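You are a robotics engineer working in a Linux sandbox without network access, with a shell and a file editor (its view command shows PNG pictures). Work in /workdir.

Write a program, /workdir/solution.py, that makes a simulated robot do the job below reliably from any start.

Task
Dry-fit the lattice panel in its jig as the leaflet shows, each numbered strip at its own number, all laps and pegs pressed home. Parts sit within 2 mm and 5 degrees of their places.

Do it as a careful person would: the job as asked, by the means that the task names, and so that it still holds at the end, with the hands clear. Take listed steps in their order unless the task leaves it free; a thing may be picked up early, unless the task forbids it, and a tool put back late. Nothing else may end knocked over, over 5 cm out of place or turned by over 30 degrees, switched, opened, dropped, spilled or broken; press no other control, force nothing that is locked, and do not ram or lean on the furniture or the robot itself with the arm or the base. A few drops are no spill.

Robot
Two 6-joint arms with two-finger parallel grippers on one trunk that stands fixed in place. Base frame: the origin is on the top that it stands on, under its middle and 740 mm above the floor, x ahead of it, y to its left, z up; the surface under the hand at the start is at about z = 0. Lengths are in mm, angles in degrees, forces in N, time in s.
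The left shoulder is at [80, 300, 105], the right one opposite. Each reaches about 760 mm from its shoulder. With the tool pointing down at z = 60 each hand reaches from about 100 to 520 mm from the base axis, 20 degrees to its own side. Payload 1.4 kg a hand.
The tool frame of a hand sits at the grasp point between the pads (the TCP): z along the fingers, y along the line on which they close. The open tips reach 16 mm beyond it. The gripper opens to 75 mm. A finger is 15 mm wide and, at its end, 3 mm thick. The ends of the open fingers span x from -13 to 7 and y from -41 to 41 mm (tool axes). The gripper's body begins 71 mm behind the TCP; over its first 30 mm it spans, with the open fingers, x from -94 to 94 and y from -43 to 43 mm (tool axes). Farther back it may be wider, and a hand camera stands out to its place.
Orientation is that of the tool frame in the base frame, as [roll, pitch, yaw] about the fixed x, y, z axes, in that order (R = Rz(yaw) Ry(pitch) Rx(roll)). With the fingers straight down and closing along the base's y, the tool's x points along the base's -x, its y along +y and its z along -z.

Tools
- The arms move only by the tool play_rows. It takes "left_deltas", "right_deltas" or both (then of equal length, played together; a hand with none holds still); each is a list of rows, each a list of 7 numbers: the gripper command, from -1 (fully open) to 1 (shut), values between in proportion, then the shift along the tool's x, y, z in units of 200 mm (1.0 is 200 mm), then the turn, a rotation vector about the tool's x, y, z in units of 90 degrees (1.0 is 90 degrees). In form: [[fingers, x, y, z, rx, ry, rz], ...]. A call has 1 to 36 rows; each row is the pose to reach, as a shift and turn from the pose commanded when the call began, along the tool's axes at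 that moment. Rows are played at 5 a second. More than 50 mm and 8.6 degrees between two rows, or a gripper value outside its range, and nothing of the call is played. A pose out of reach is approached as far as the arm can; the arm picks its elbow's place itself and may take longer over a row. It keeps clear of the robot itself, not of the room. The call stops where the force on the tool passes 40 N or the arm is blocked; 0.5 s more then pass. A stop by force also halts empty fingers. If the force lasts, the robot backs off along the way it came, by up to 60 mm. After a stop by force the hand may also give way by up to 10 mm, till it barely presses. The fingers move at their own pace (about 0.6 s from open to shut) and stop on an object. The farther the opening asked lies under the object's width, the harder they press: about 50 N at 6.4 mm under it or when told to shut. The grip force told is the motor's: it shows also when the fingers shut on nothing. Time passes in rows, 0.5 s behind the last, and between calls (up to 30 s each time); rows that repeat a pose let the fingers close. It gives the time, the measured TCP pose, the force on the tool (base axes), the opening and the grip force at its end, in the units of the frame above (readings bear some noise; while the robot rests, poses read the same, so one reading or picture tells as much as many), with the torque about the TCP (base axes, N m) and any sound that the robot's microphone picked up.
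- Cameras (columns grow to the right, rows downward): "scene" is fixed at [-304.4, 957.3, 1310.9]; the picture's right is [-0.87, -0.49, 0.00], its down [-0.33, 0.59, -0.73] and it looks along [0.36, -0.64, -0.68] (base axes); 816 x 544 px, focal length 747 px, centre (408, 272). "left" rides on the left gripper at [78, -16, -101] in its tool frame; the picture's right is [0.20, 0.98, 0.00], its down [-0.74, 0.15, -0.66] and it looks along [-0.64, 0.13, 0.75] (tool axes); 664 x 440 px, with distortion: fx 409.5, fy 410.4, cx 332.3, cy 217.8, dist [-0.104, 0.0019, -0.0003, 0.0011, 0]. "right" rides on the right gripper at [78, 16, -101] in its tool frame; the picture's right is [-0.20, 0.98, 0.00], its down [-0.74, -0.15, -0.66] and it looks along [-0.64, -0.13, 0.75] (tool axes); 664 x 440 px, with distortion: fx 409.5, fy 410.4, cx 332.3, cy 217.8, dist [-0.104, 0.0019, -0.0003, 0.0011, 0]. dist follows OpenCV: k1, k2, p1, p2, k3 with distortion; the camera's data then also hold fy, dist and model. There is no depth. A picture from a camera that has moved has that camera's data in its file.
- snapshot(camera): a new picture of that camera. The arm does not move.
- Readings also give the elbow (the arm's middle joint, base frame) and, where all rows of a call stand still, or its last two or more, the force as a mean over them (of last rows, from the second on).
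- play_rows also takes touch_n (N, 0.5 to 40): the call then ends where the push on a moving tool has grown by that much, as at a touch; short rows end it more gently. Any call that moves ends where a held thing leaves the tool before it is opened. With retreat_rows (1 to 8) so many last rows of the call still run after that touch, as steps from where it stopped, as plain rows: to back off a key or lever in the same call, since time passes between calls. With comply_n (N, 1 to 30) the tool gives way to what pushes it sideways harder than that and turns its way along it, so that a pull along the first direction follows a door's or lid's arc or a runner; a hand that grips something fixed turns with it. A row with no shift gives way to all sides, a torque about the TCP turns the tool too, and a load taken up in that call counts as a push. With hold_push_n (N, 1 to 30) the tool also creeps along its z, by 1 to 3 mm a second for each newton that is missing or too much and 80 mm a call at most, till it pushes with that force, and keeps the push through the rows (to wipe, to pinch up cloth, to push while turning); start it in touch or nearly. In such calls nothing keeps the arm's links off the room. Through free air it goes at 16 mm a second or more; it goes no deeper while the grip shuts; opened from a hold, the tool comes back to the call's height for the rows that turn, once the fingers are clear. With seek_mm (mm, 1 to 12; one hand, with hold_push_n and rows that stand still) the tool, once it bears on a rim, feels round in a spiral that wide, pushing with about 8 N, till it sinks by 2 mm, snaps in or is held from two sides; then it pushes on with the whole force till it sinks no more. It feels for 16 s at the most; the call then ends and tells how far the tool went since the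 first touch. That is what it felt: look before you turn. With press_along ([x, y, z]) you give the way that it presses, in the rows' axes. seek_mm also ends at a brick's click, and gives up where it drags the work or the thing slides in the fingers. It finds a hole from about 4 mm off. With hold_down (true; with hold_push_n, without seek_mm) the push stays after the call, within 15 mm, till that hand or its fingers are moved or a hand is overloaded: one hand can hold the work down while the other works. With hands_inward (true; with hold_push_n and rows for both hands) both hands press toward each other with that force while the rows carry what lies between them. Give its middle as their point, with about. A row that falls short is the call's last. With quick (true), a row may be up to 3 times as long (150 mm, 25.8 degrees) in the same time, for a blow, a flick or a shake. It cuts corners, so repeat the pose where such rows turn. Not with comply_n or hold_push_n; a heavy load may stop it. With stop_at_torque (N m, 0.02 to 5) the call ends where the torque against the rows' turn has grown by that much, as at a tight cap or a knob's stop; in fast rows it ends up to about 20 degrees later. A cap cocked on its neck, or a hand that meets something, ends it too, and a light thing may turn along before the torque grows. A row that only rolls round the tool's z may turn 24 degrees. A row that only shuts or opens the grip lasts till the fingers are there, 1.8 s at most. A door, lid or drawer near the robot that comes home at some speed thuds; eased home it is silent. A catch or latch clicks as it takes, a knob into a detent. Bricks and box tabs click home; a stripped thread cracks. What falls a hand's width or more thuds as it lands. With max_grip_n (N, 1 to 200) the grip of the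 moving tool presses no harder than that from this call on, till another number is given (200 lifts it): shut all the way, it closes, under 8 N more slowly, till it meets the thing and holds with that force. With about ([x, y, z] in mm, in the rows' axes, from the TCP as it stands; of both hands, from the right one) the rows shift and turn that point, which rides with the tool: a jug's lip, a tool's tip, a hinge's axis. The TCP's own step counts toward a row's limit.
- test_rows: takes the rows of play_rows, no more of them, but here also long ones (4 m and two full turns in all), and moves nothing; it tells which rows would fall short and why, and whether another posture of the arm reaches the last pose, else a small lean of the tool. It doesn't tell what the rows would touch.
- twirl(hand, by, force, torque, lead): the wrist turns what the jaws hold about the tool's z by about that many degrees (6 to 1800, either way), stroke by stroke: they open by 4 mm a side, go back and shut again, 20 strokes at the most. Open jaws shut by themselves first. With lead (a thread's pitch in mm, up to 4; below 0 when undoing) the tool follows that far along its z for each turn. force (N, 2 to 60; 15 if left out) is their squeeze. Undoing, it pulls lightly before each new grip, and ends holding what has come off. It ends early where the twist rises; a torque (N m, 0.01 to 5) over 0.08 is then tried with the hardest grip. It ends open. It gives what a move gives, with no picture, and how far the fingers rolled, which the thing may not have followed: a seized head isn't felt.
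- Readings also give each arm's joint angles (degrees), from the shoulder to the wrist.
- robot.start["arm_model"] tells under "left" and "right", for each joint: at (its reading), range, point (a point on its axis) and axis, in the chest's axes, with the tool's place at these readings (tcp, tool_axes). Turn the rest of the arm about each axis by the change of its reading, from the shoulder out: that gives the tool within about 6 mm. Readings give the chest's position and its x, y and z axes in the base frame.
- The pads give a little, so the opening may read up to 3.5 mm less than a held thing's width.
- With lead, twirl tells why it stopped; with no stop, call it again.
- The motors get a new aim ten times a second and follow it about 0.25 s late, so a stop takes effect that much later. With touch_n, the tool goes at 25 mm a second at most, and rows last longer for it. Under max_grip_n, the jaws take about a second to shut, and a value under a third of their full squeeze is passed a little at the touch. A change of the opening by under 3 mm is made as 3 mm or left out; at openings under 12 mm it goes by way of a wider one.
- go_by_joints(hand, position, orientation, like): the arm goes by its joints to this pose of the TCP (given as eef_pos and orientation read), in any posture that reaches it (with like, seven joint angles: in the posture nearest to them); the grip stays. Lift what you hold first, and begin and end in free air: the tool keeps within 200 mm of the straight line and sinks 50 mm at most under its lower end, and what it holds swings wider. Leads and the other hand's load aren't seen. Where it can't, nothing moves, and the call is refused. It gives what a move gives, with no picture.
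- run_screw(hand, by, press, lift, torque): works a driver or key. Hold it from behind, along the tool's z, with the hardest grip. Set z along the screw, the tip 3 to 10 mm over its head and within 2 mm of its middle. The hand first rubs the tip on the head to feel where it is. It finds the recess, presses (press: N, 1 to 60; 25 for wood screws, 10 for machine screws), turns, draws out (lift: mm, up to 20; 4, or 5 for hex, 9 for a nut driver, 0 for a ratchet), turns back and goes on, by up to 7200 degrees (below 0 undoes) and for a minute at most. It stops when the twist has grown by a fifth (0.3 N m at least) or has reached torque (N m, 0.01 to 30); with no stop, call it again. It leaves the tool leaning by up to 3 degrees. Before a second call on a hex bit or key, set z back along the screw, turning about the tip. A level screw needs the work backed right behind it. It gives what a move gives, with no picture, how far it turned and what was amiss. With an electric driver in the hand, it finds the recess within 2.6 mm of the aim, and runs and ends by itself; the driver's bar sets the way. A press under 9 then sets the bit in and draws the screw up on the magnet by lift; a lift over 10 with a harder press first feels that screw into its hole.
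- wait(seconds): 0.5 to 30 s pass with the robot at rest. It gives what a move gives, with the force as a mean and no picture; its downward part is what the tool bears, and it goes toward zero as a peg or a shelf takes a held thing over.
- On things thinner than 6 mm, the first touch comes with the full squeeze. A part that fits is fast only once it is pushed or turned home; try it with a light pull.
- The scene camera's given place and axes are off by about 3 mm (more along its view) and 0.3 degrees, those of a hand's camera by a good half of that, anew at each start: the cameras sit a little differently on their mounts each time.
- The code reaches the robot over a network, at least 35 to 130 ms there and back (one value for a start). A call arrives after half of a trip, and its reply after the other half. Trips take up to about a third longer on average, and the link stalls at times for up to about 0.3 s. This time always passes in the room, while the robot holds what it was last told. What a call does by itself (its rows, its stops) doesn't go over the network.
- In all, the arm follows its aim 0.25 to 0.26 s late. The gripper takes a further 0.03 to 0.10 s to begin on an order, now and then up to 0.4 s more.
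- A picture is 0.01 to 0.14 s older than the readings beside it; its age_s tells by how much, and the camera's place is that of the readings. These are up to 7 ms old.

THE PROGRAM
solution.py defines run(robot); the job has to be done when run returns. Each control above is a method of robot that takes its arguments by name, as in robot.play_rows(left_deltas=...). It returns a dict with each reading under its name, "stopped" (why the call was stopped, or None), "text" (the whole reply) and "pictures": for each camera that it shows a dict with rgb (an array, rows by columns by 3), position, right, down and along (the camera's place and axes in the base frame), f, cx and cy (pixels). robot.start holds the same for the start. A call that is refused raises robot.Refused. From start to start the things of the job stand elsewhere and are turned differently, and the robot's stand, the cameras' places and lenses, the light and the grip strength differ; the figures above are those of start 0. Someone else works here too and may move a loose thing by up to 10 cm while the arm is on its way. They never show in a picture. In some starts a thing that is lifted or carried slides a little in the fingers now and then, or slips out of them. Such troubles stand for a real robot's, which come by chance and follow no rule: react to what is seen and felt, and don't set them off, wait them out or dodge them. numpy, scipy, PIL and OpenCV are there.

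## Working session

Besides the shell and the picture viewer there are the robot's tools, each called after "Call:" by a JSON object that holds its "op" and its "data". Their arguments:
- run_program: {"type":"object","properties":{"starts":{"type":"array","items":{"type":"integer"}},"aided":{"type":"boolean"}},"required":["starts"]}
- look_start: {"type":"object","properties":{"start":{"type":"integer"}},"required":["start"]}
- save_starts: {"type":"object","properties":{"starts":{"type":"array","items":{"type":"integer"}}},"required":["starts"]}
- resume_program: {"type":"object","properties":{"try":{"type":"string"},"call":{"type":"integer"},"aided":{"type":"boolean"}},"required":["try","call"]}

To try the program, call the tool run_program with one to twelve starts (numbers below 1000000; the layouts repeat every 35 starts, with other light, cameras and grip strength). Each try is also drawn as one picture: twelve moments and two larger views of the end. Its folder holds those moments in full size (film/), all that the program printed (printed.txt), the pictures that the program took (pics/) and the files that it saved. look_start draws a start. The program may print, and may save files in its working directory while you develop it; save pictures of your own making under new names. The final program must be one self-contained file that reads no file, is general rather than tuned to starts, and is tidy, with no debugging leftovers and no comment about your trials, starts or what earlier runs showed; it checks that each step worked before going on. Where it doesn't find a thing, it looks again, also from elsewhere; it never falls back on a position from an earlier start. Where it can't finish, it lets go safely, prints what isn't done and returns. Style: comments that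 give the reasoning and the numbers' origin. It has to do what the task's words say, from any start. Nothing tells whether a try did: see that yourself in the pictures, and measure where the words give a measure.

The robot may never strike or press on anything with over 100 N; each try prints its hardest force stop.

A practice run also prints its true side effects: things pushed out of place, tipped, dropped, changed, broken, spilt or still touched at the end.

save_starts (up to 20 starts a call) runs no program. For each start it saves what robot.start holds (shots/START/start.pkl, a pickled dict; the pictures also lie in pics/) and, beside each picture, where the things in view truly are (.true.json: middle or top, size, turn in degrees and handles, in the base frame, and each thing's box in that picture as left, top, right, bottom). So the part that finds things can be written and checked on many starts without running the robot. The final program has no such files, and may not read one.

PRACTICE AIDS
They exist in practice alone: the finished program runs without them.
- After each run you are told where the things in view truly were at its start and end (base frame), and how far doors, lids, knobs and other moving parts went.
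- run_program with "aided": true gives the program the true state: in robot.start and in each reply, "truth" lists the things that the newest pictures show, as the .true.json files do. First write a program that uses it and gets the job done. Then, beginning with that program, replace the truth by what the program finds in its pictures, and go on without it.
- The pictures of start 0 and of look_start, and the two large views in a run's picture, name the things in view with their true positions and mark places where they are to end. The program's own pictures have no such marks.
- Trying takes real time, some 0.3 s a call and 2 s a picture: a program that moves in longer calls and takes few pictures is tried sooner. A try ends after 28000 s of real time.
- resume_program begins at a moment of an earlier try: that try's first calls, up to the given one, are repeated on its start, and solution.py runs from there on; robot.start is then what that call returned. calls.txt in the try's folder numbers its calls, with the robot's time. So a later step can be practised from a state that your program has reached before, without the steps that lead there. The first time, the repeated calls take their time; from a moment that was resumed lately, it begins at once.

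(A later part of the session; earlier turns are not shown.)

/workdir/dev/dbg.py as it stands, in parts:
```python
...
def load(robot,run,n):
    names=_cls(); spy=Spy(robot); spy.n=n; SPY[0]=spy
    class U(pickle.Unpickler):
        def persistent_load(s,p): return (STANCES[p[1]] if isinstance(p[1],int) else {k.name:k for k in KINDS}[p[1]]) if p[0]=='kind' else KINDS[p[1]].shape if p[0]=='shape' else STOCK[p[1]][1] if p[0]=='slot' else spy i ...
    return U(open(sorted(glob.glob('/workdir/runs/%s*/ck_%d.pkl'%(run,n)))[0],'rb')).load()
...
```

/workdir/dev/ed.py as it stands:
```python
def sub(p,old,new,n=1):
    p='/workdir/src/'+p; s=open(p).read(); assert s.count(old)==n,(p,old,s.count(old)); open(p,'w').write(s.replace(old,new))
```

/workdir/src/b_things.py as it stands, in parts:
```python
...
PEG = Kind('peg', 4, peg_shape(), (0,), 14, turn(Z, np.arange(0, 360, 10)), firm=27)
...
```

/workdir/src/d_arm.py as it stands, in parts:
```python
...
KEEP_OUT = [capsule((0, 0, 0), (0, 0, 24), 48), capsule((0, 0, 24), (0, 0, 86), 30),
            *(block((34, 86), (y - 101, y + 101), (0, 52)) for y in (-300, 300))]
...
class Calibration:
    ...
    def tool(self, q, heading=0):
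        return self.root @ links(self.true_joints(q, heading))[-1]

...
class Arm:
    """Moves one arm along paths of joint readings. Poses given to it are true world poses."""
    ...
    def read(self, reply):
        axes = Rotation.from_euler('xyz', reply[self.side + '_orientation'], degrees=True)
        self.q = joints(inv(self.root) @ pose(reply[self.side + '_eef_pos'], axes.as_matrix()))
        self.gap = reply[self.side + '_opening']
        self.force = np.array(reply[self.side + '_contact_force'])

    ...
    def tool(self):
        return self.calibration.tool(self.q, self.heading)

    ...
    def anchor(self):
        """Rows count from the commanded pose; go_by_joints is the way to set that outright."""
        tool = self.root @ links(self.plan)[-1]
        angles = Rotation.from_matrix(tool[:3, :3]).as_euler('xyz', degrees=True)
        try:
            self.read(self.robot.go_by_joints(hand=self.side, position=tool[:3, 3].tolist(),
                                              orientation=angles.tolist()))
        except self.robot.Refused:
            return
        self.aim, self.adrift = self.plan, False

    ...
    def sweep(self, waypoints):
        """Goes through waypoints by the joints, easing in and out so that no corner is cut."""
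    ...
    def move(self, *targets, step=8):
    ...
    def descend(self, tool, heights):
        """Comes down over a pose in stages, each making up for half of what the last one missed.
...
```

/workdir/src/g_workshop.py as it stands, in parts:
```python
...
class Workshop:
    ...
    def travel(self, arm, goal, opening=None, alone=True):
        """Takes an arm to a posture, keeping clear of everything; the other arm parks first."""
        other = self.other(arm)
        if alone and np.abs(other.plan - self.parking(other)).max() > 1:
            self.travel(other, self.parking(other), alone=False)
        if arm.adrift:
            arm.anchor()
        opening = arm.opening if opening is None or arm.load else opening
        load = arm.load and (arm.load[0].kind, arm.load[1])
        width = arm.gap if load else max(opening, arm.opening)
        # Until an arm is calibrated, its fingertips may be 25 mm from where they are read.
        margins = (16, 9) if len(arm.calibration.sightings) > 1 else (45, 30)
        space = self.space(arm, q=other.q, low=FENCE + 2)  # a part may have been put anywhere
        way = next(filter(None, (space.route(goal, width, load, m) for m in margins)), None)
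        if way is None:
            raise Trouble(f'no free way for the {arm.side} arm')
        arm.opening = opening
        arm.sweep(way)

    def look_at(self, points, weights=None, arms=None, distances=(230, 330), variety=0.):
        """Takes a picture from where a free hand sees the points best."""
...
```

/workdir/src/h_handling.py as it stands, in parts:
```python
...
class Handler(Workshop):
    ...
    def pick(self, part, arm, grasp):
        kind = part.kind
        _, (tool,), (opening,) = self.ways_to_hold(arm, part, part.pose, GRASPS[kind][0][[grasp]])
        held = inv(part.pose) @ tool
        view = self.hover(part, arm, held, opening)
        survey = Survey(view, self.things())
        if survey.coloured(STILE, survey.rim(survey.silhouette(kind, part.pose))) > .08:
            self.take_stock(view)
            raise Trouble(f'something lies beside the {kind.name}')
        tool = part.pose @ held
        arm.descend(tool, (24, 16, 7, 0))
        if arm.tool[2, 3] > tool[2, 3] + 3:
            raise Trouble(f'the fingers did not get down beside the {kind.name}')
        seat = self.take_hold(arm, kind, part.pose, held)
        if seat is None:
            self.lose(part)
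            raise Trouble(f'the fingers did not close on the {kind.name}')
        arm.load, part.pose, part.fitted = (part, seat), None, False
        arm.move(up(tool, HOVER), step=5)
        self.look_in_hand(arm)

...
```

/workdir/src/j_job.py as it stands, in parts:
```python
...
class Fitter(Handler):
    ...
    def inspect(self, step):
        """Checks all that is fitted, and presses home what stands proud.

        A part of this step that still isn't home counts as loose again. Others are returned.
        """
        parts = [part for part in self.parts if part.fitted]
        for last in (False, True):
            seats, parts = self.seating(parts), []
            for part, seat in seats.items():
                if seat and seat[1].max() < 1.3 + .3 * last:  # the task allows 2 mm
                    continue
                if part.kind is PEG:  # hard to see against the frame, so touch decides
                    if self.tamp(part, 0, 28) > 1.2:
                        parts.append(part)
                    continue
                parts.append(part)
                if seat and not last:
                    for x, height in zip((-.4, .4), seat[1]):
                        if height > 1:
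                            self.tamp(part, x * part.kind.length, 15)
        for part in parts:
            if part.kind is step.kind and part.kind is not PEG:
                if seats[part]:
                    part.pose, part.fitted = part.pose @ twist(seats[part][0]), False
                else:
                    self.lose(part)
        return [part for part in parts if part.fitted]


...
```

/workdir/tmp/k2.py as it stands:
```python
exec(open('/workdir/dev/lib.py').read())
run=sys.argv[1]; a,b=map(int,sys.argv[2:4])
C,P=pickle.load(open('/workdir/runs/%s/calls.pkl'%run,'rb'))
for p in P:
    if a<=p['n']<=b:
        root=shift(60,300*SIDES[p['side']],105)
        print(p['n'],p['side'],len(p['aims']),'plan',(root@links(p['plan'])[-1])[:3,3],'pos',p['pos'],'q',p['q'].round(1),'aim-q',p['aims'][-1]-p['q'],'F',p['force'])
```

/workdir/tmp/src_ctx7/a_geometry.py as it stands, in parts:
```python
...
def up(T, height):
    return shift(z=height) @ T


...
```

```bash
cd /workdir && cat > tmp/k10.py <<'E'
exec(open('/workdir/dev/lib.py').read())
allr=[]
for d in sorted(glob.glob('/workdir/runs/03[01]*')):
    C,P=pickle.load(open(d+'/calls.pkl','rb')); names={c[0]:c[1] for c in C}
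    out=[]
    for p in P:
        if names.get(p['n']+1)=='snapshot':
            r=(p['aims'][-1]-p['q'])/Arm.FRICTION; allr.append(r)
            if np.abs(r).max()>2.6: out.append('%d%s%s:j%d %.1f'%(p['n'],p['side'][0],'L'*p['load'],np.abs(r).argmax()+1,r[np.abs(r).argmax()]))
    print(d[-11:],' | '.join(out))
print(len(allr)); print(np.percentile(np.abs(allr),(50,90,99,100),axis=0))
E
python3 tmp/k10.py; python3 tmp/k2.py 031_start14 149 169
```

```text
/030_start2 4r:j1 -8.7 | 17l:j4 -3.0 | 29r:j6 2.8 | 35r:j4 2.8 | 44r:j3 -2.9 | 49r:j1 3.5 | 54l:j5 2.7 | 96rL:j6 -3.1 | 116r:j5 3.5 | 123rL:j4 3.2 | 125rL:j6 -2.8 | 159r:j5 3.3 | 170rL:j4 2.8 | 197l:j5 3.4 | 201r:j4 -3.1 | 208rL:j4 3.2 | 237l:j4 -3.7 | 240r:j4 -3.9 | 266r:j4 2.7 | 275r:j4 -2.7 | 303r:j1 -4.0 | 312r:j4 -3.1 | 338r:j4 -2.7 | 341r:j5 -3.1 | 354r:j5 -2.6
030_start22 10l:j6 -3.1 | 12l:j6 3.2 | 14l:j6 2.8 | 17l:j4 -3.4 | 23r:j5 2.9 | 31r:j1 4.8 | 36r:j5 -2.9 | 44r:j1 -2.8 | 72lL:j4 -3.4 | 74lL:j4 -2.8
/030_start4 4r:j1 -3.9 | 17l:j4 -3.3 | 48l:j4 -5.3 | 54l:j5 -2.7 | 61lL:j3 -2.6 | 109r:j4 -3.5 | 112r:j5 -2.9 | 115r:j1 -3.0 | 186l:j6 2.6 | 259r:j5 2.8
031_start14 8l:j5 2.9 | 16l:j6 -2.9 | 20r:j5 3.6 | 27r:j5 2.7 | 35r:j6 -3.1 | 50rL:j4 3.8 | 73rL:j4 3.4 | 75rL:j5 5.3 | 104rL:j1 76.8 | 108r:j5 3.1 | 111r:j6 2.6 | 120rL:j3 -3.2 | 140r:j1 -3.6 | 158lL:j1 2.6 | 179lL:j6 2.7 | 192r:j1 3.0 | 219l:j5 -4.9 | 227l:j5 -4.7 | 273l:j3 3.6 | 280lL:j5 -2.7 | 282lL:j4 -3.1 | 334r:j5 3.5 | 336r:j4 -2.8 | 339l:j3 2.9 | 348l:j4 -3.7 | 363l:j6 5.0 | 365l:j1 7.4 | 368r:j5 3.6 | 378r:j3 -2.9 | 392l:j1 6.0 | 407r:j3 -2.9 | 409r:j5 -3.7 | 416r:j1 -3.9 | 423l:j1 5.8 | 439l:j3 4.6 | 441l:j5 -4.4 | 451r:j3 -3.4 | 455l:j5 -4.4 | 462r:j3 -4.0 | 466r:j5 2.8 | 475r:j5 -3.6 | 483r:j1 2.8 | 487r:j1 4.8 | 494l:j6 3.2 | 497r:j5 2.9 | 503l:j3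 -5.0 | 508r:j5 2.7 | 516l:j6 4.8 | 528l:j5 -4.2 | 530l:j6 3.6 | 532l:j3 3.9 | 534l:j1 26.5 | 537l:j6 4.7 | 539l:j3 3.1 | 546lL:j6 3.3 | 567l:j3 3.4 | 569l:j1 7.9 | 572l:j1 -3.0 | 576l:j1 4.6 | 581l:j5 -4.3 | 584l:j4 -4.8 | 596l:j1 9.0 | 598l:j4 -5.5 | 604l:j4 -4.9 | 610l:j5 -4.4 | 615r:j5 -2.7 | 621l:j5 -3.3 | 628r:j5 -2.9 | 631l:j3 2.6 | 639l:j5 -4.1 | 652l:j1 7.1 | 658l:j5 -3.7 | 664r:j5 2.8 | 671l:j5 -2.6 | 678l:j6 3.3 | 687lL:j6 3.2 | 700r:j1 -3.5 | 702r:j5 -3.3 | 707l:j3 3.0 | 717l:j5 -5.1 | 721l:j6 2.7 | 736r:j5 -2.8 | 747r:j6 -2.8 | 750l:j3 4.3 | 768l:j1 11.8 | 773l:j1 19.5 | 776l:j1 -5.8 | 778l:j4 -3.1 | 781l:j4 -7.8 | 783l:j6 4.0 | 785l:j1 3.1 | 793l:j5 -4.5 | 796l:j4 -5.6 | 805l:j1 4.6 | 807l:j1 7.0 | 810l:j1 6.5 | 833rL:j4 -4.4 | 844l:j1 6.4 | 854l:j6 9.6 | 857r:j5 2.7 | 860l:j6 3.5 | 863l:j5 -3.3 | 865l:j5 -3.8 | 869r:j1 -3.4 | 873l:j3 4.0 | 882l:j6 4.1 | 884l:j6 3.5 | 893l:j1 4.1 | 896r:j1 3.0 | 899l:j5 -5.2 | 902l:j1 6.1 | 910l:j3 3.0 | 912l:j5 -4.2 | 914l:j5 -3.8 | 917r:j1 -2.9 | 922l:j6 4.9 | 924l:j1 5.0 | 932l:j5 -3.8 | 934l:j4 -3.0 | 943l:j3 3.1 | 951l:j5 -4.4 | 953l:j1 6.1 | 961l:j6 4.0 | 963l:j5 -3.8 | 970r:j5 3.0 | 973r:j5 -2.9 | 990l:j5 -4.3 | 995l:j4 -4.5 | 997l:j6 4.5 | 1000l:j3 4.1 | 1009l:j4 -5.1 | 1011l:j6 2.7 | 1013l:j3 2.9 | 1021l:j4 -5.8 | 1023l:j6 4.7 | 1025l:j5 -4.3 | 1027l:j3 4.4 | 1029l:j4 -2.7 | 1031l:j5 -3.2 | 1036l:j4 -2.6 | 1043l:j1 -4.3 | 1046r:j5 3.3 | 1048r:j5 -2.9 | 1056l:j5 -3.4 | 1063r:j1 -3.0 | 1068l:j4 -3.7 | 1071r:j6 2.7 | 1073r:j5 -2.7 | 1077l:j1 4.5 | 1079l:j6 3.6 | 1082l:j4 -4.8 | 1090l:j4 -4.0 | 1109r:j6 -2.9 | 1112r:j3 -4.0 | 1115l:j5 -2.9 | 1120r:j1 -3.3 | 1123l:j5 -4.2 | 1125l:j6 4.7 | 1127l:j1 4.2 | 1131l:j4 -5.4 | 1133l:j4 -3.8 | 1144l:j4 -4.6 | 1146l:j6 3.3 | 1148l:j3 2.9 | 1153r:j5 2.9 | 1155r:j5 2.9 | 1157r:j6 2.6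 | 1165l:j3 3.6 | 1167l:j5 -4.3 | 1170l:j1 6.4 | 1177l:j5 -2.7 | 1185l:j3 -3.1 | 1197l:j6 2.6 | 1211r:j1 -3.1 | 1220l:j5 -2.9 | 1229r:j5 -2.8 | 1232l:j4 -3.0 | 1235r:j1 -3.0 | 1238l:j4 -2.7 | 1241l:j5 -2.8 | 1252l:j5 2.8 | 1268r:j5 2.6 | 1281r:j5 3.5 | 1286l:j1 -4.6 | 1295l:j5 -2.8 | 1298r:j1 2.9 | 1300r:j5 3.0 | 1325l:j5 -2.6 | 1340l:j4 -3.8 | 1349r:j1 3.6 | 1358r:j1 -3.6 | 1364l:j4 -3.6 | 1366l:j3 -2.7 | 1370l:j6 2.8 | 1385l:j5 -3.2 | 1389r:j5 -2.6 | 1434r:j1 3.2 | 1441l:j1 8.5 | 1458l:j4 -3.5 | 1460l:j5 -3.4 | 1463r:j5 3.7
031_start15 15l:j4 -2.8 | 32r:j5 2.6 | 50rL:j4 3.3 | 75rL:j1 3.0 | 108rL:j5 -3.3 | 137rL:j5 -3.2 | 177r:j5 2.6 | 179r:j5 2.7 | 184r:j3 -3.8 | 191rL:j3 -2.6 | 248lL:j4 2.7 | 321r:j5 2.8 | 397r:j3 -4.0 | 457rL:j4 6.0 | 459rL:j5 -2.9 | 484rL:j4 2.8 | 500r:j3 -3.2 | 507rL:j4 4.1 | 528r:j3 -3.1 | 531l:j5 -2.7 | 602rL:j4 3.4 | 621r:j6 -2.9 | 637r:j1 3.6 | 642r:j6 -3.0 | 644r:j6 -2.6 | 654r:j4 3.3 | 674r:j4 2.9 | 679r:j4 3.0
031_start16 10l:j6 -2.9 | 16l:j1 -2.8 | 19l:j5 -2.6 | 27r:j5 -2.8 | 34r:j1 -3.2 | 47r:j3 -5.1 | 85rL:j4 2.7 | 102l:j3 -2.7 | 105r:j1 2.9 | 114rL:j4 2.7 | 135r:j3 -2.9 | 142rL:j3 -3.0 | 193r:j3 -3.2 | 231rL:j4 4.1 | 233rL:j1 -2.9 | 268lL:j3 -3.3 | 349l:j5 -2.8 | 430rL:j4 -2.7 | 454rL:j4 -2.7 | 545l:j1 -2.7 | 555l:j4 5.4 | 700l:j5 -2.9
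031_start18 4r:j1 -6.3 | 11l:j5 -2.8 | 25r:j6 2.9 | 32r:j6 -3.6 | 34r:j5 2.8 | 51l:j5 2.8 | 62rL:j3 -2.7 | 88rL:j6 2.7 | 167rL:j3 -4.3 | 170rL:j4 -2.7 | 278l:j6 -2.9 | 393r:j5 3.4 | 399l:j5 2.8 | 403r:j4 -4.0 | 405r:j5 2.8 | 408l:j1 -3.1 | 427lL:j4 2.7 | 429lL:j4 -3.2 | 451lL:j4 2.8 | 540l:j6 3.3 | 549lL:j3 -3.7 | 590l:j6 2.7 | 603l:j5 -2.9 | 611l:j1 -3.2 | 617l:j1 -2.8 | 660r:j5 2.8 | 694r:j6 3.1 | 697r:j5 3.4 | 701l:j1 -2.7 | 708r:j1 -5.5 | 712l:j4 -4.6
031_start19 4r:j1 -6.3 | 8l:j5 2.7 | 11l:j5 -2.8 | 25r:j1 3.1 | 32r:j5 3.0 | 47l:j5 -2.9 | 57rL:j4 3.9 | 61rL:j4 -3.4 | 75rL:j3 -3.4 | 101rL:j1 3.7 | 120l:j3 -7.1 | 183r:j5 3.5 | 186l:j1 -4.0 | 190r:j6 5.0 | 194r:j1 10.9 | 205rL:j4 3.8 | 255rL:j4 -6.1 | 308r:j4 3.3 | 318lL:j4 2.7 | 321lL:j3 -3.3 | 347rL:j4 3.3 | 349rL:j1 -2.9 | 374rL:j4 -23.8 | 397l:j1 -4.6 | 400r:j3 -3.3 | 403l:j1 -5.2 | 416l:j1 -8.3 | 418l:j4 -5.0 | 420l:j1 -5.2 | 422l:j4 3.4 | 426l:j1 -6.7 | 429l:j1 -3.1 | 434r:j6 -2.8 | 439l:j1 -3.5 | 446l:j1 -3.7 | 454r:j3 -5.0 | 462l:j1 -4.0 | 468l:j1 -4.8 | 476l:j5 -4.5 | 485l:j1 -6.7 | 497l:j1 -7.4 | 507r:j6 -2.7 | 509r:j1 2.9 | 512l:j4 3.4 | 514l:j1 -5.5 | 521r:j5 -3.3 | 523r:j3 -3.1 | 527l:j1 -4.5 | 530l:j6 4.5 | 536r:j4 -2.9 | 540l:j1 -3.7 | 547l:j1 -7.7 | 550l:j1 -4.2 | 556l:j1 -5.7 | 565l:j1 -6.1 | 568l:j1 -2.9 | 584r:j5 -2.7 | 598r:j1 -4.3 | 603r:j5 -2.6 | 614r:j5 -2.6 | 616r:j4 -3.5 | 622l:j1 -4.3 | 632r:j6 5.3 | 637l:j1 -4.8 | 645r:j6 3.4 | 665r:j4 -3.6 | 668l:j1 -6.6 | 671r:j5 3.1 | 676r:j6 3.0 | 679l:j1 -6.7 | 685r:j5 -2.9 | 687r:j4 -3.3 | 698l:j1 -3.4 | 701r:j3 -3.6
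031_start21 4r:j1 5.4 | 18l:j5 3.1 | 31r:j6 2.8 | 33r:j4 -2.8 | 36r:j5 2.8 | 56r:j1 2.9 | 60r:j1 -2.7 | 109r:j5 2.8 | 116r:j1 2.7 | 168r:j3 -3.1 | 177rL:j6 -614.7 | 181r:j6 -2.8 | 219l:j4 -3.4 | 284l:j4 -4.1 | 299lL:j1 -3.4 | 301lL:j1 -3.1 | 336l:j1 -4.0 | 339r:j5 2.8 | 342l:j1 -3.4 | 351l:j4 -4.3 | 354l:j4 -3.3 | 363lL:j4 -2.9
031_start23 4r:j1 -5.0 | 16l:j5 -3.1 | 18l:j4 2.7 | 28r:j6 -3.4 | 46l:j6 -2.7 | 85rL:j4 2.7 | 102r:j5 2.6 | 104r:j5 2.9 | 207l:j3 -4.1 | 280l:j4 -2.7 | 283l:j6 -2.8 | 294lL:j3 -2.9
/031_start4 4r:j1 -6.4 | 15l:j5 3.0 | 17l:j1 4.8 | 27r:j5 -2.7 | 30r:j6 -3.2 | 42l:j3 -3.9 | 45l:j5 2.9 | 47l:j3 3.6 | 60lL:j3 -3.2 | 211l:j6 -3.4 | 215r:j5 2.7 | 226l:j4 -3.1 | 235lL:j3 2.6 | 254l:j1 2.8 | 315lL:j4 -2.7 | 331l:j1 3.7 | 338l:j4 -4.6 | 341l:j5 -2.7 | 394l:j1 3.4 | 475lL:j4 -3.4 | 531lL:j3 -3.2 | 544rL:j5 -3.1 | 558r:j6 -3.4 | 563l:j4 -3.4 | 573lL:j1 3.1 | 598l:j5 -3.0 | 608l:j6 -3.4 | 611r:j6 -3.0 | 625r:j1 3.7 | 638l:j3 -3.3 | 664l:j3 -3.9 | 671lL:j4 3.1 | 690l:j5 -2.7 | 693l:j6 -4.1 | 698r:j3 -3.0 | 704l:j5 -2.9 | 707l:j4 -3.6
1329
[[  1.18   0.74   1.11   1.11   1.53   1.14]
 [  2.81   1.5    2.38   2.78   2.81   2.64]
 [  7.39   2.2    4.3    5.05   4.54   5.04]
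 [563.21  90.01  25.38  87.54  12.54 614.72]]
149 right 35 plan [312.25 -67.83 159.48] pos [312.  -67.8 159.5] q [ 52.1 -30.5 147.4   3.6  -4.3  97.1] aim-q [ 0.05 -0.61  0.06 -0.72 -0.07  0.27] F [1.7 0.9 0.2]
150 left 20 plan [270.93  64.09 220.17] pos [271.7  64.9 216.1] q [-30.9  -9.1 100.9  55.8 -37.  -11.7] aim-q [-0.15 -0.14  0.49 -0.8  -0.52  0.63] F [-0.3 -0.2  0.7]
151 right 2 plan [312.  -67.8 159.5] pos [312.  -68.5 159. ] q [ 52.  -30.5 147.3   4.   -4.3  97.2] aim-q [ 0.05  0.01  0.11 -0.4   0.04 -0.09] F [ 0.1 -0.2 -0.8]
152 left 22 plan [272.34   3.73 164.51] pos [272.    4.5 165.5] q [-40.3  -4.2 109.7  35.8 -32.7  -2.2] aim-q [-0.11  0.44  0.94 -1.16  0.1   0.99] F [-1.   0.1  0.5]
153 left 3 plan [272.    4.5 165.5] pos [274.    7.6 163. ] q [-40.1  -4.1 109.5  36.6 -31.9  -3.4] aim-q [-0.11 -0.17  0.21 -0.79 -0.89  1.17] F [-0.9  0.6 -0.2]
154 right 3 plan [312.  -68.5 159. ] pos [312.5 -69.  159.2] q [ 51.9 -30.6 147.4   3.9  -4.3  97.2] aim-q [ 0.14  0.05 -0.06  0.11 -0.05 -0.03] F [0.3 1.1 0.1]
155 right 11 plan [ 263.75 -118.14  197.34] pos [ 263.2 -118.1  197.7] q [ 55.5 -51.3 145.1  27.   -7.2  95.5] aim-q [ 0.18 -0.19 -0.59  0.44 -0.38 -0.24] F [ 0.5 -0.9 -1.2]
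157 right 36 plan [ 176.56 -342.43  271.13] pos [ 179.2 -343.   270. ] q [-19.7 -44.5 100.2  83.6  -0.1  -0.1] aim-q [-0.44  0.08 -0.57  0.6   0.32 -0.13] F [ 0.4  1.4 -0.9]
158 left 19 plan [418.68 388.34  59.82] pos [422.7 387.8  64.2] q [ 15.4  13.  104.1  44.1 -14.4 -44. ] aim-q [ 0.47  0.38  0.51 -0.29  0.03 -0.15] F [-1.5 -0.9 -0.2]
160 left 6 plan [418.03 389.23  47.71] pos [422.1 388.7  53.1] q [ 15.5  13.5 106.1  41.6 -14.3 -44.2] aim-q [ 0.5   0.61  1.14 -0.73 -0.04 -0.16] F [ 0.6 -1.   1.3]
161 left 6 plan [416.07 389.53  35.63] pos [420.2 389.7  40.8] q [ 15.7  14.4 107.7  39.7 -14.3 -44.2] aim-q [ 0.43  0.38  1.45 -1.08 -0.3   0.02] F [ 0.1 -1.2  0.4]
162 left 4 plan [415.68 388.79  28.73] pos [420.6 389.1  34.1] q [ 15.7  14.9 108.7  38.2 -14.5 -44.1] aim-q [ 0.29  0.32  1.57 -1.07 -0.37  0.45] F [-0.2  0.   1.1]
163 left 5 plan [415.46 387.9   22.48] pos [420.4 387.4  28.3] q [ 15.5  15.2 109.8  36.6 -14.5 -43.8] aim-q [ 0.22  0.56  1.35 -0.89 -0.43  0.33] F [0.3 0.3 0.3]
164 left 2 plan [415.46 387.9   22.48] pos [420.  388.   28.1] q [ 15.6  15.1 109.9  36.6 -14.4 -43.8] aim-q [0.29 0.56 1.34 0.05 0.12 0.13] F [-0.3  0.4  1.1]
165 left 2 plan [420.  388.   28.1] pos [421.4 388.2  31.4] q [ 15.6  15.2 109.   37.5 -14.5 -44.1] aim-q [ 0.01 -0.06  0.88 -0.9   0.09  0.28] F [ 0.2 -0.4  0.2]
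166 left 3 plan [421.4 388.2  31.4] pos [424.2 388.7  35.6] q [ 15.4  15.2 108.   38.2 -14.3 -44.3] aim-q [ 0.11 -0.02  0.98 -0.67 -0.13  0.19] F [-1.  -0.1  0.6]
167 left 7 plan [421.45 388.15  63.42] pos [425.1 388.3  66. ] q [ 15.4  13.5 103.   44.8 -14.4 -44.2] aim-q [ 0.15 -0.84  0.55  0.   -0.07  0.14] F [0.4 0.1 0.4]
168 left 2 plan [425.1 388.3  66. ] pos [427.3 388.7  69.4] q [ 15.3  13.6 102.2  45.4 -14.4 -44.4] aim-q [ 0.07 -0.11  0.89 -0.57 -0.04  0.25] F [-0.9 -0.4 -1.1]
169 left 3 plan [425.09 388.28  72.66] pos [426.8 388.3  73.7] q [ 15.2  13.5 101.3  46.6 -14.3 -44.4] aim-q [ 0.14 -0.83  0.23 -0.08 -0.13  0.24] F [ 0.7 -0.1 -1.2]
```

```bash
cd /workdir && python3 - <<'E'
exec(open('/workdir/dev/ed.py').read())
p='d_arm.py'
sub(p,'''        self.gap = reply[self.side + '_opening']
''','''        self.gap, self.posture = reply[self.side + '_opening'], reply[self.side + '_joint angles']
''')
sub(p,'''                                              orientation=angles.tolist()))
''','''                                              orientation=angles.tolist(), like=self.posture))
''')
sub('g_workshop.py','''        arm.sweep(way)
''','''        arm.sweep(way)
        arm.anchor()  # over many calls, the commanded pose can creep away by millimetres
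''')
E
dev/build.sh dev/dbg.py dev/xlib.py dev/x1.py
```

```text
(no output)
```

Call:
{"op": "run_program", "data": {"starts": [21,23,14,19]}}

```text
start 21: the program ran to its end; ended at 1664 s after 823 calls; force stops 0; side effects: none; picture: runs/033_start21/film.png
truly, at the start (base frame, mm): frame stile middle [271.0, -441.0, 8.0], turned 1.0 degrees; frame rail middle [40.0, -544.0, 8.0], turned 76.0 degrees; frame stile middle [264.0, -504.0, 8.0], turned 0.0 degrees; frame rail middle [352.0, -662.0, 8.0], turned -128.0 degrees; numbered cross strip middle [-75.0, -68.0, 9.0], turned 96.0 degrees; numbered cross strip middle [67.0, -40.0, 9.0], turned 84.0 degrees; numbered cross strip middle [232.0, 13.0, 9.0], turned -177.0 degrees; numbered cross strip middle [235.0, 105.0, 16.0], turned -90.0 degrees; numbered cross strip middle [276.0, 105.0, 16.0], turned -90.0 degrees; numbered cross strip middle [317.0, 105.0, 16.0], turned -90.0 degrees; numbered cross strip middle [358.0, 105.0, 16.0], turned -90.0 degrees; long notched strip middle [361.0, -185.0, 16.0], turned -90.0 degrees; long notched strip middle [399.0, -185.0, 16.0], turned -90.0 degrees; corner peg middle [167.0, 220.0, 23.0], turned -90.0 degrees; corner peg middle [212.0, 220.0, 23.0], turned -90.0 degrees; corner peg middle [257.0, 220.0, 23.0], turned -90.0 degrees
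truly, at the end (base frame, mm): frame stile middle [277.0, -185.0, 20.0], turned 90.0 degrees; frame rail middle [209.0, -342.0, 20.0], turned 0.0 degrees; frame stile middle [143.0, -185.0, 20.0], turned -90.0 degrees; frame rail middle [210.0, -28.0, 20.0], turned 180.0 degrees; numbered cross strip middle [209.0, -185.0, 21.0], turned 0.0 degrees; numbered cross strip middle [210.0, -77.0, 21.0], turned 180.0 degrees; numbered cross strip middle [209.0, -257.0, 21.0], turned 180.0 degrees; numbered cross strip middle [210.0, -149.0, 21.0], turned 180.0 degrees; numbered cross strip middle [209.0, -293.0, 21.0], turned 0.0 degrees; numbered cross strip middle [210.0, -113.0, 21.0], turned 180.0 degrees; numbered cross strip middle [209.0, -221.0, 21.0], turned 180.0 degrees; long notched strip middle [227.0, -185.0, 21.0], turned -90.0 degrees; long notched strip middle [191.0, -185.0, 21.0], turned -90.0 degrees; corner peg middle [142.0, -28.0, 30.0], turned -160.0 degrees; corner peg middle [276.0, -342.0, 30.0], turned 135.0 degrees; corner peg middle [277.0, -28.0, 30.0], turned -131.0 degrees
Setback: the right arm was stopped: stopped in row 14 (right hand): the held thing left the tool; the commanded pose is now the me
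    75 DROPPED stile [ 101.33 -141.61   74.02   -0.18   -0.8    40.35]
    432 tamped peg 0 -1.29
    696 tamped peg 0 -0.67
    708 tamped peg 0 -0.45
    804 tamped peg 0 -0.46
    815 tamped peg 0 -0.87
END calls 823 pics 114 cpu 130

start 23: the program ran to its end; ended at 1761 s after 858 calls; force stops 0; side effects: none; picture: runs/033_start23/film.png
truly, at the start (base frame, mm): frame stile middle [286.0, -426.0, 8.0], turned 3.0 degrees; frame rail middle [22.0, -554.0, 8.0], turned 111.0 degrees; frame stile middle [338.0, -508.0, 8.0], turned 179.0 degrees; frame rail middle [239.0, -644.0, 8.0], turned 101.0 degrees; numbered cross strip middle [-36.0, 74.0, 9.0], turned -170.0 degrees; numbered cross strip middle [67.0, 175.0, 9.0], turned 0.0 degrees; numbered cross strip middle [194.0, 105.0, 16.0], turned -90.0 degrees; numbered cross strip middle [235.0, 105.0, 16.0], turned -90.0 degrees; numbered cross strip middle [276.0, 105.0, 16.0], turned -90.0 degrees; numbered cross strip middle [317.0, 105.0, 16.0], turned -90.0 degrees; numbered cross strip middle [358.0, 105.0, 16.0], turned -90.0 degrees; long notched strip middle [361.0, -185.0, 16.0], turned -90.0 degrees; long notched strip middle [399.0, -185.0, 16.0], turned -90.0 degrees; corner peg middle [168.0, 220.0, 23.0], turned -90.0 degrees; corner peg middle [213.0, 220.0, 23.0], turned -90.0 degrees; corner peg middle [258.0, 220.0, 23.0], turned -90.0 degrees
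truly, at the end (base frame, mm): frame stile middle [277.0, -185.0, 20.0], turned 90.0 degrees; frame rail middle [209.0, -342.0, 20.0], turned 0.0 degrees; frame stile middle [143.0, -185.0, 20.0], turned -90.0 degrees; frame rail middle [210.0, -28.0, 20.0], turned 180.0 degrees; numbered cross strip middle [209.0, -186.0, 21.0], turned 180.0 degrees; numbered cross strip middle [209.0, -78.0, 21.0], turned 0.0 degrees; numbered cross strip middle [209.0, -258.0, 21.0], turned 180.0 degrees; numbered cross strip middle [209.0, -150.0, 21.0], turned 180.0 degrees; numbered cross strip middle [209.0, -294.0, 21.0], turned 0.0 degrees; numbered cross strip middle [209.0, -114.0, 21.0], turned 180.0 degrees; numbered cross strip middle [209.0, -222.0, 21.0], turned 180.0 degrees; long notched strip middle [228.0, -185.0, 21.0], turned -90.0 degrees; long notched strip middle [191.0, -185.0, 21.0], turned -90.0 degrees; corner peg middle [276.0, -343.0, 30.0], turned 178.0 degrees; corner peg middle [143.0, -343.0, 30.0], turned -108.0 degrees
Setback: the fingers did not get down beside the peg.
    436 tamped peg 0 -1.66
    449 tamped peg 0 -1.34
    732 tamped peg 0 -1.77
    745 tamped peg 0 -1.06
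    850 tamped peg 0 -1.88
END calls 858 pics 117 cpu 154

start 14: the program ran to its end; ended at 1688 s after 833 calls; force stops 0; side effects: none; picture: runs/033_start14/film.png
truly, at the start (base frame, mm): frame stile middle [270.0, -378.0, 8.0], turned -1.0 degrees; frame stile middle [281.0, -432.0, 8.0], turned 0.0 degrees; frame rail middle [527.0, -487.0, 8.0], turned -176.0 degrees; numbered cross strip middle [62.0, 143.0, 9.0], turned -165.0 degrees; numbered cross strip middle [203.0, 155.0, 16.0], turned -90.0 degrees; numbered cross strip middle [244.0, 155.0, 16.0], turned -90.0 degrees; numbered cross strip middle [285.0, 155.0, 16.0], turned -90.0 degrees; numbered cross strip middle [326.0, 155.0, 16.0], turned -90.0 degrees; numbered cross strip middle [367.0, 155.0, 16.0], turned -90.0 degrees; numbered cross strip middle [408.0, 155.0, 16.0], turned -90.0 degrees; long notched strip middle [411.0, -135.0, 16.0], turned -90.0 degrees; long notched strip middle [449.0, -135.0, 16.0], turned -90.0 degrees; corner peg middle [217.0, 270.0, 23.0], turned -90.0 degrees; corner peg middle [262.0, 270.0, 23.0], turned -90.0 degrees; corner peg middle [307.0, 270.0, 23.0], turned -90.0 degrees; corner peg middle [352.0, 270.0, 23.0], turned -90.0 degrees
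truly, at the end (base frame, mm): frame stile middle [327.0, -135.0, 20.0], turned 90.0 degrees; frame rail middle [260.0, -292.0, 20.0], turned 0.0 degrees; frame stile middle [193.0, -135.0, 20.0], turned -90.0 degrees; frame rail middle [261.0, 22.0, 20.0], turned -180.0 degrees; numbered cross strip middle [260.0, -136.0, 21.0], turned 0.0 degrees; numbered cross strip middle [261.0, -28.0, 21.0], turned 0.0 degrees; numbered cross strip middle [260.0, -208.0, 21.0], turned -180.0 degrees; numbered cross strip middle [261.0, -100.0, 21.0], turned 0.0 degrees; numbered cross strip middle [260.0, -244.0, 21.0], turned -180.0 degrees; numbered cross strip middle [261.0, -64.0, 21.0], turned 0.0 degrees; numbered cross strip middle [260.0, -172.0, 21.0], turned 0.0 degrees; long notched strip middle [278.0, -135.0, 21.0], turned -90.0 degrees; long notched strip middle [242.0, -136.0, 21.0], turned -90.0 degrees; corner peg middle [194.0, 22.0, 30.0], turned -69.0 degrees; corner peg middle [328.0, 22.0, 30.0], turned -130.0 degrees; hold-down arm middle [205.0, 538.0, 16.0], turned -90.0 degrees
    401 tamped peg 0 -1.01
    416 tamped peg 0 -0.29
    429 tamped peg 0 -1.33
    442 tamped peg 0 0.02
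    678 tamped peg 0 -0.17
    691 tamped peg 0 -1.02
    825 tamped peg 0 -1.22
END calls 833 pics 109 cpu 181

start 19: the program ran to its end; ended at 1470 s after 781 calls; force stops 0; side effects: none; picture: runs/033_start19/film.png
truly, at the start (base frame, mm): frame stile middle [234.0, -476.0, 8.0], turned 8.0 degrees; frame rail middle [95.0, -698.0, 8.0], turned -57.0 degrees; frame stile middle [351.0, -555.0, 8.0], turned -2.0 degrees; frame rail middle [430.0, -678.0, 8.0], turned 80.0 degrees; numbered cross strip middle [59.0, 113.0, 9.0], turned 154.0 degrees; numbered cross strip middle [203.0, 55.0, 16.0], turned -90.0 degrees; numbered cross strip middle [244.0, 55.0, 16.0], turned -90.0 degrees; numbered cross strip middle [285.0, 55.0, 16.0], turned -90.0 degrees; numbered cross strip middle [326.0, 55.0, 16.0], turned -90.0 degrees; numbered cross strip middle [367.0, 55.0, 16.0], turned -90.0 degrees; numbered cross strip middle [408.0, 55.0, 16.0], turned -90.0 degrees; long notched strip middle [411.0, -235.0, 16.0], turned -90.0 degrees; long notched strip middle [449.0, -235.0, 16.0], turned -90.0 degrees; corner peg middle [217.0, 170.0, 23.0], turned -90.0 degrees; corner peg middle [262.0, 170.0, 23.0], turned -90.0 degrees; corner peg middle [307.0, 170.0, 23.0], turned -90.0 degrees
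truly, at the end (base frame, mm): frame stile middle [327.0, -235.0, 20.0], turned 90.0 degrees; frame rail middle [260.0, -392.0, 20.0], turned 0.0 degrees; frame stile middle [193.0, -235.0, 20.0], turned -90.0 degrees; frame rail middle [261.0, -78.0, 20.0], turned -180.0 degrees; numbered cross strip middle [260.0, -235.0, 21.0], turned 0.0 degrees; numbered cross strip middle [261.0, -127.0, 21.0], turned 180.0 degrees; numbered cross strip middle [260.0, -307.0, 21.0], turned 180.0 degrees; numbered cross strip middle [260.0, -199.0, 21.0], turned 180.0 degrees; numbered cross strip middle [260.0, -343.0, 21.0], turned 180.0 degrees; numbered cross strip middle [261.0, -163.0, 21.0], turned 180.0 degrees; numbered cross strip middle [260.0, -271.0, 21.0], turned 180.0 degrees; long notched strip middle [278.0, -235.0, 21.0], turned -90.0 degrees; long notched strip middle [243.0, -235.0, 21.0], turned -90.0 degrees; corner peg middle [193.0, -392.0, 30.0], turned 138.0 degrees; corner peg middle [194.0, -78.0, 30.0], turned -130.0 degrees; corner peg middle [327.0, -78.0, 30.0], turned -124.0 degrees
Trying again, as the rail has caught on a stile.
    401 tamped peg 0 0.61
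    654 tamped peg 0 -0.01
    773 tamped peg 0 -0.19
END calls 781 pics 100 cpu 87
```

```bash
cd /workdir && grep -h gripped runs/033*/log.txt | sed 's/.*gripped \[//; s/\].*//' | python3 -c "
import sys,numpy as np
a=np.array([[float(x) for x in l.split()] for l in sys.stdin]); np.set_printoptions(precision=2,suppress=True); print(len(a)); print(np.percentile(a,(0,2,16,50,84,98,100),axis=0))"; grep -h '  ! ' runs/033*/log.txt | cut -c1-200; grep -B3 -A4 'did not get down' runs/033_start23/log.txt | cut -c1-200; grep -h 'seating.*pe' runs/033_start14/log.txt | cut -c1-330; grep -B3 -A4 Trying runs/033_start19/log.txt | cut -c1-250
```

```text
74
[[-2.22 -1.05 -2.94 -0.34 -0.41 -0.3 ]
 [-1.9  -0.92 -1.88 -0.23 -0.25 -0.26]
 [-0.68 -0.61 -0.61 -0.1  -0.1  -0.11]
 [ 0.12 -0.2   0.12  0.04  0.03  0.01]
 [ 0.71  0.36  1.17  0.17  0.19  0.1 ]
 [ 2.13  1.03  2.31  0.28  0.32  0.25]
 [ 2.7   1.13  4.24  0.33  0.42  0.32]]
  ! 75 ['stopped in row 14 (right hand): the held thing left the tool; the commanded pose is now the measured one']
ck 270 t 552
    271 plan 7.05 peg right [   3.74    0.     37.86   -0.   -150.     -0.  ] [  2.5 405.    5.    0.    0.    0. ] -> goal [ -67. -157.   12.    0.    0.    0.]
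    275 refit [ 0.23  0.1   0.28 -0.    0.    0.  ]
Setback: the fingers did not get down beside the peg.
ck 279 t 579
    281 plan 1.37 peg left [ -0.25   0.    37.     0.   180.     0.  ] [  2.73 405.1    5.28  -0.     0.     0.  ] -> goal [-67. 157.  12.   0.   0.   0.]
    287 refit [ 0.6  -0.27  0.31  0.04 -0.01 -0.  ]
    292 gripped [ 0.53 -0.15 -0.02  0.02  0.29  0.06] 6.5 [-1.3 -0.2  0.4]
    392 seating st[ 0.8 -0.6]0.3 st[-0. -0.]0.2 ra[-0.1 -0.2]0.2 ra[-0.5  0.1]0.3 pe[0. 0.]4.2 pe[2.8 2.8]1.2 pe[0. 0.]4.2 pe[ 0. -0.]4.2
    667 seating st[ 0.6 -0.2]0.3 st[-0.5 -0.2]0.2 ra[-0.4 -0.5]0.2 ra[-0.2 -0.2]0.1 pe[-0.2 -0.1]0.3 pe[-0.  0.]4.2 pe[0. 0.]4.2 pe[0. 0.]0.2 cr[-0.3 -0.1]0.2 cr[ 0.2 -0. ]0.2 cr[-0.2 -0.2]0.2 cr[-0.2 -0.1]0.3 cr[-0.2 -0. ]0.2 cr[-0.1 -0.3]0.2 cr[-0.3 -0.3]0.2
    814 seating st[0.3 0. ]0.4 st[-0.3 -0.3]0.2 ra[-0.4 -0.1]0.2 ra[-0.5 -0.2]0.1 pe[0.7 0.7]0.8 pe[-0.2 -0.2]0.4 pe[0. 0.]4.2 pe[-0.2 -0.2]0.4 cr[0.  0.2]0.3 cr[-0.2 -0.1]0.4 cr[-0.1 -0. ]0.3 cr[0.1 0.3]0.3 cr[-0.   0.1]0.2 cr[-0.  -0.2]0.3 cr[-0.   0.2]0.3 lo[0.3 0.2]0.3 lo[-0.1  0.3]0.2
    130 gripped [ 0.51 -0.53 -0.22  0.09 -0.2   0.03] 30.8 [-0.3  0.9  0.3]
    132 in hand [ 0.21 -0.01 -0.11  0.03  0.03  0.16] 0.78 87 | [ 1.44 -0.06 -0.27 -0.02  0.28  0.07] 0.79 95
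    135 in hand [ 0.14  0.01  0.01 -0.    0.09  0.07] 0.58 85 | [ 1.11  0.01 -0.02 -0.01  0.48 -0.08] 0.55 91
Trying again, as the rail has caught on a stile.
    sink 6 3.9,-1.2,9.5 >-0.6,0.3,7.3 t-1.0,-0.7,7.2 ~-1.2,0.2,8.4 ~-0.6,0.0,8.7 ~-5.5,1.1,6.2
    157 in hand [-0.2  -0.03 -0.14  0.02  1.09  0.  ] 0.55 87 | [ 0.63  0.02 -0.07 -0.03  1.5  -0.17] 0.57 95
    sink 6 7.8,-1.9,10.7 >-0.9,1.3,7.6 t-1.3,-0.3,7.1 ~-1.3,0.1,7.4 ~-1.8,0.6,4.1 P-1.3,0.4,0.2
ck 178 t 338
```

View /workdir/runs/033_start21/film.png

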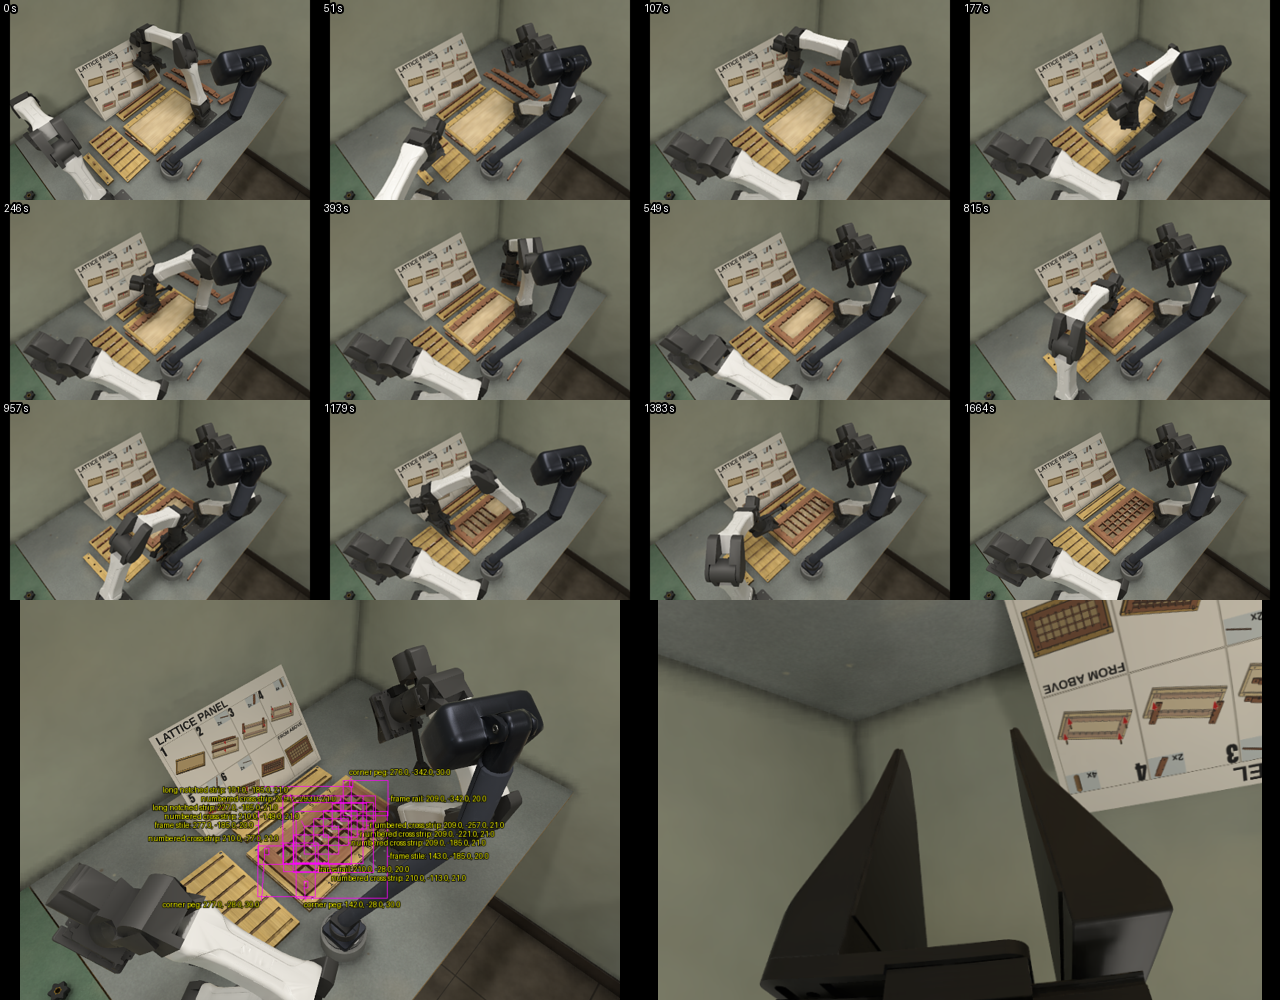

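```bash
cd /workdir && python3 tmp/k2.py 033_start23 272 280 | cut -c1-175; python3 tmp/k2.py 031_start4 515 521 | cut -c1-175; grep -h 'gripped' runs/033*/log.txt | awk '{gsub(/[][]/," "); if ($5>2 || $5<-1.8) print}' | cut -c1-100; grep -h 'sink' runs/033*/log.txt | awk '{print $2}' | sort -n | uniq -c | tr '\n' ';'
```

```text
273 right 37 plan [206.42 228.94  87.81] pos [206.8 228.6  89.2] q [  61.7   56.2   41.1   71.8   30.2 -100.8] aim-q [ 0.21  0.46  0.19 -0.35  0.31 -0.02] F [-0.2 -2.1  0. ]
276 right 4 plan [205.9  229.67  80.16] pos [205.7 229.1  74.6] q [  61.9   56.5   43.9   69.3   30.2 -100.8] aim-q [ 0.15 -0.37 -0.15  0.07  0.18  0.01] F [ 1.5  1.5 -0.5]
277 right 3 plan [205.94 230.08  74.59] pos [206.5 230.1  73.4] q [  61.8   56.2   44.8   68.1   30.3 -100.5] aim-q [ 0.19 -0.95  0.93 -0.64  0.37  0.01] F [0.9 1.9 0.4]
278 right 5 plan [205.58 230.11  65.3 ] pos [205.4 229.2  60.1] q [  61.9   55.6   49.    64.5   30.3 -100.8] aim-q [ 0.18 -0.5  -0.82  0.62  0.34  0.02] F [ 1.5  2.1 -0.1]
279 right 3 plan [205.75 230.62  59.87] pos [205.3 230.1  59.3] q [  61.9   56.    48.4   64.7   30.3 -100.6] aim-q [ 0.14  0.39  0.63 -0.66  0.31  0.08] F [-1.1 -1.9 -0.4]
280 right 2 plan [205.3 230.1  59.3] pos [205.9 229.3  56.1] q [  61.8   56.1   48.9   64.3   30.3 -100.7] aim-q [ 0.08 -0.06 -0.53  0.36  0.08  0.06] F [-0.8 -0.6 -0.2]
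515 left 9 plan [532.91 464.77  52.95] pos [533.6 464.2  55.1] q [  11.1   47.    57.1   70.7    9.7 -103.4] aim-q [ 0.31  0.92 -0.61  0.11 -0.37 -0.5 ] F [-3.   0.1 -0.5]
517 left 4 plan [532.38 466.08  44.11] pos [530.7 465.4  41.6] q [  11.4   47.3   59.5   68.7    9.4 -103.2] aim-q [ 0.19  0.69 -0.41  0.14 -0.13 -0.06] F [ 1.3 -0.5  0.7]
518 left 4 plan [532.93 466.4   37.  ] pos [532.1 466.3  37.6] q [  11.4   47.4   60.3   67.5    9.6 -103.6] aim-q [ 0.17  0.79  0.07 -0.2  -0.07 -0.23] F [0.5 0.  0.2]
519 left 5 plan [533.   466.33  27.13] pos [531.3 465.5  27.1] q [  11.3   47.5   62.5   65.4    9.5 -103.7] aim-q [ 0.2   1.01 -0.45  0.03 -0.05  0.05] F [0.4 0.1 0.6]
520 left 4 plan [533.47 466.69  20.01] pos [532.8 466.1  23.3] q [  11.4   47.7   63.    64.2    9.5 -103.4] aim-q [ 0.21  1.2  -0.06 -0.19  0.02  0.14] F [ 0.1 -0.8  1.1]
521 left 2 plan [532.8 466.1  23.3] pos [532.5 465.1  22.4] q [  11.2   47.8   63.    64.3    9.5 -103.4] aim-q [ 0.12 -0.09 -0.04 -0.08 -0.05 -0.06] F [-0.3 -0.3 -0.9]
    590 gripped  -1.96 -0.87 -2.03  0.06 -0.05  0.16  4.7  -0.9 -0.4  0.2 
    294 gripped  -0.67 -0.29  2.57  0.07 -0.05  0.06  6.4  1.8 0.9 0.3 
    554 gripped  -2.22 -0.61 -2.94  0.26 -0.3  -0.3   4.8  0.3 0.2 1.1 
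    328 gripped  -1.84 -0.33  4.24  0.19 -0.1   0.19  6.5   0.9  1.4 -0.4 
      6 3;     29 4;     10 5;      5 6;      1 7;     11 8;      1 9;      1 10;      1 11;      1 12;      1 13;      1 18;      1 23;
```

```bash
cd /workdir && python3 - <<'E'
exec(open('/workdir/dev/ed.py').read())
sub('h_handling.py','''        arm.descend(tool, (24, 16, 7, 0))
        if arm.tool[2, 3] > tool[2, 3] + 3:
''','''        aim = arm.descend(tool, (24, 16, 7, 0))
        if arm.tool[2, 3] > tool[2, 3] + 2.5:  # at long reach, friction alone may hold it up so far
            arm.move(up(aim, -3))
        if arm.tool[2, 3] > tool[2, 3] + 3:
''')
sub('j_job.py','''        parts = [part for part in self.parts if part.fitted]
        for last in (False, True):
''','''        parts = [part for part in self.parts if part.fitted  # a peg that was home stays there
                 and (part.kind is not PEG or step.kind is PEG or part in self.proud)]
        for last in (False, True):
''')
E
dev/build.sh dev/dbg.py dev/xlib.py dev/x1.py; df -h /workdir | tail -1
```

```text
/dev/vda        252G  2.8G   79G   4% /
```

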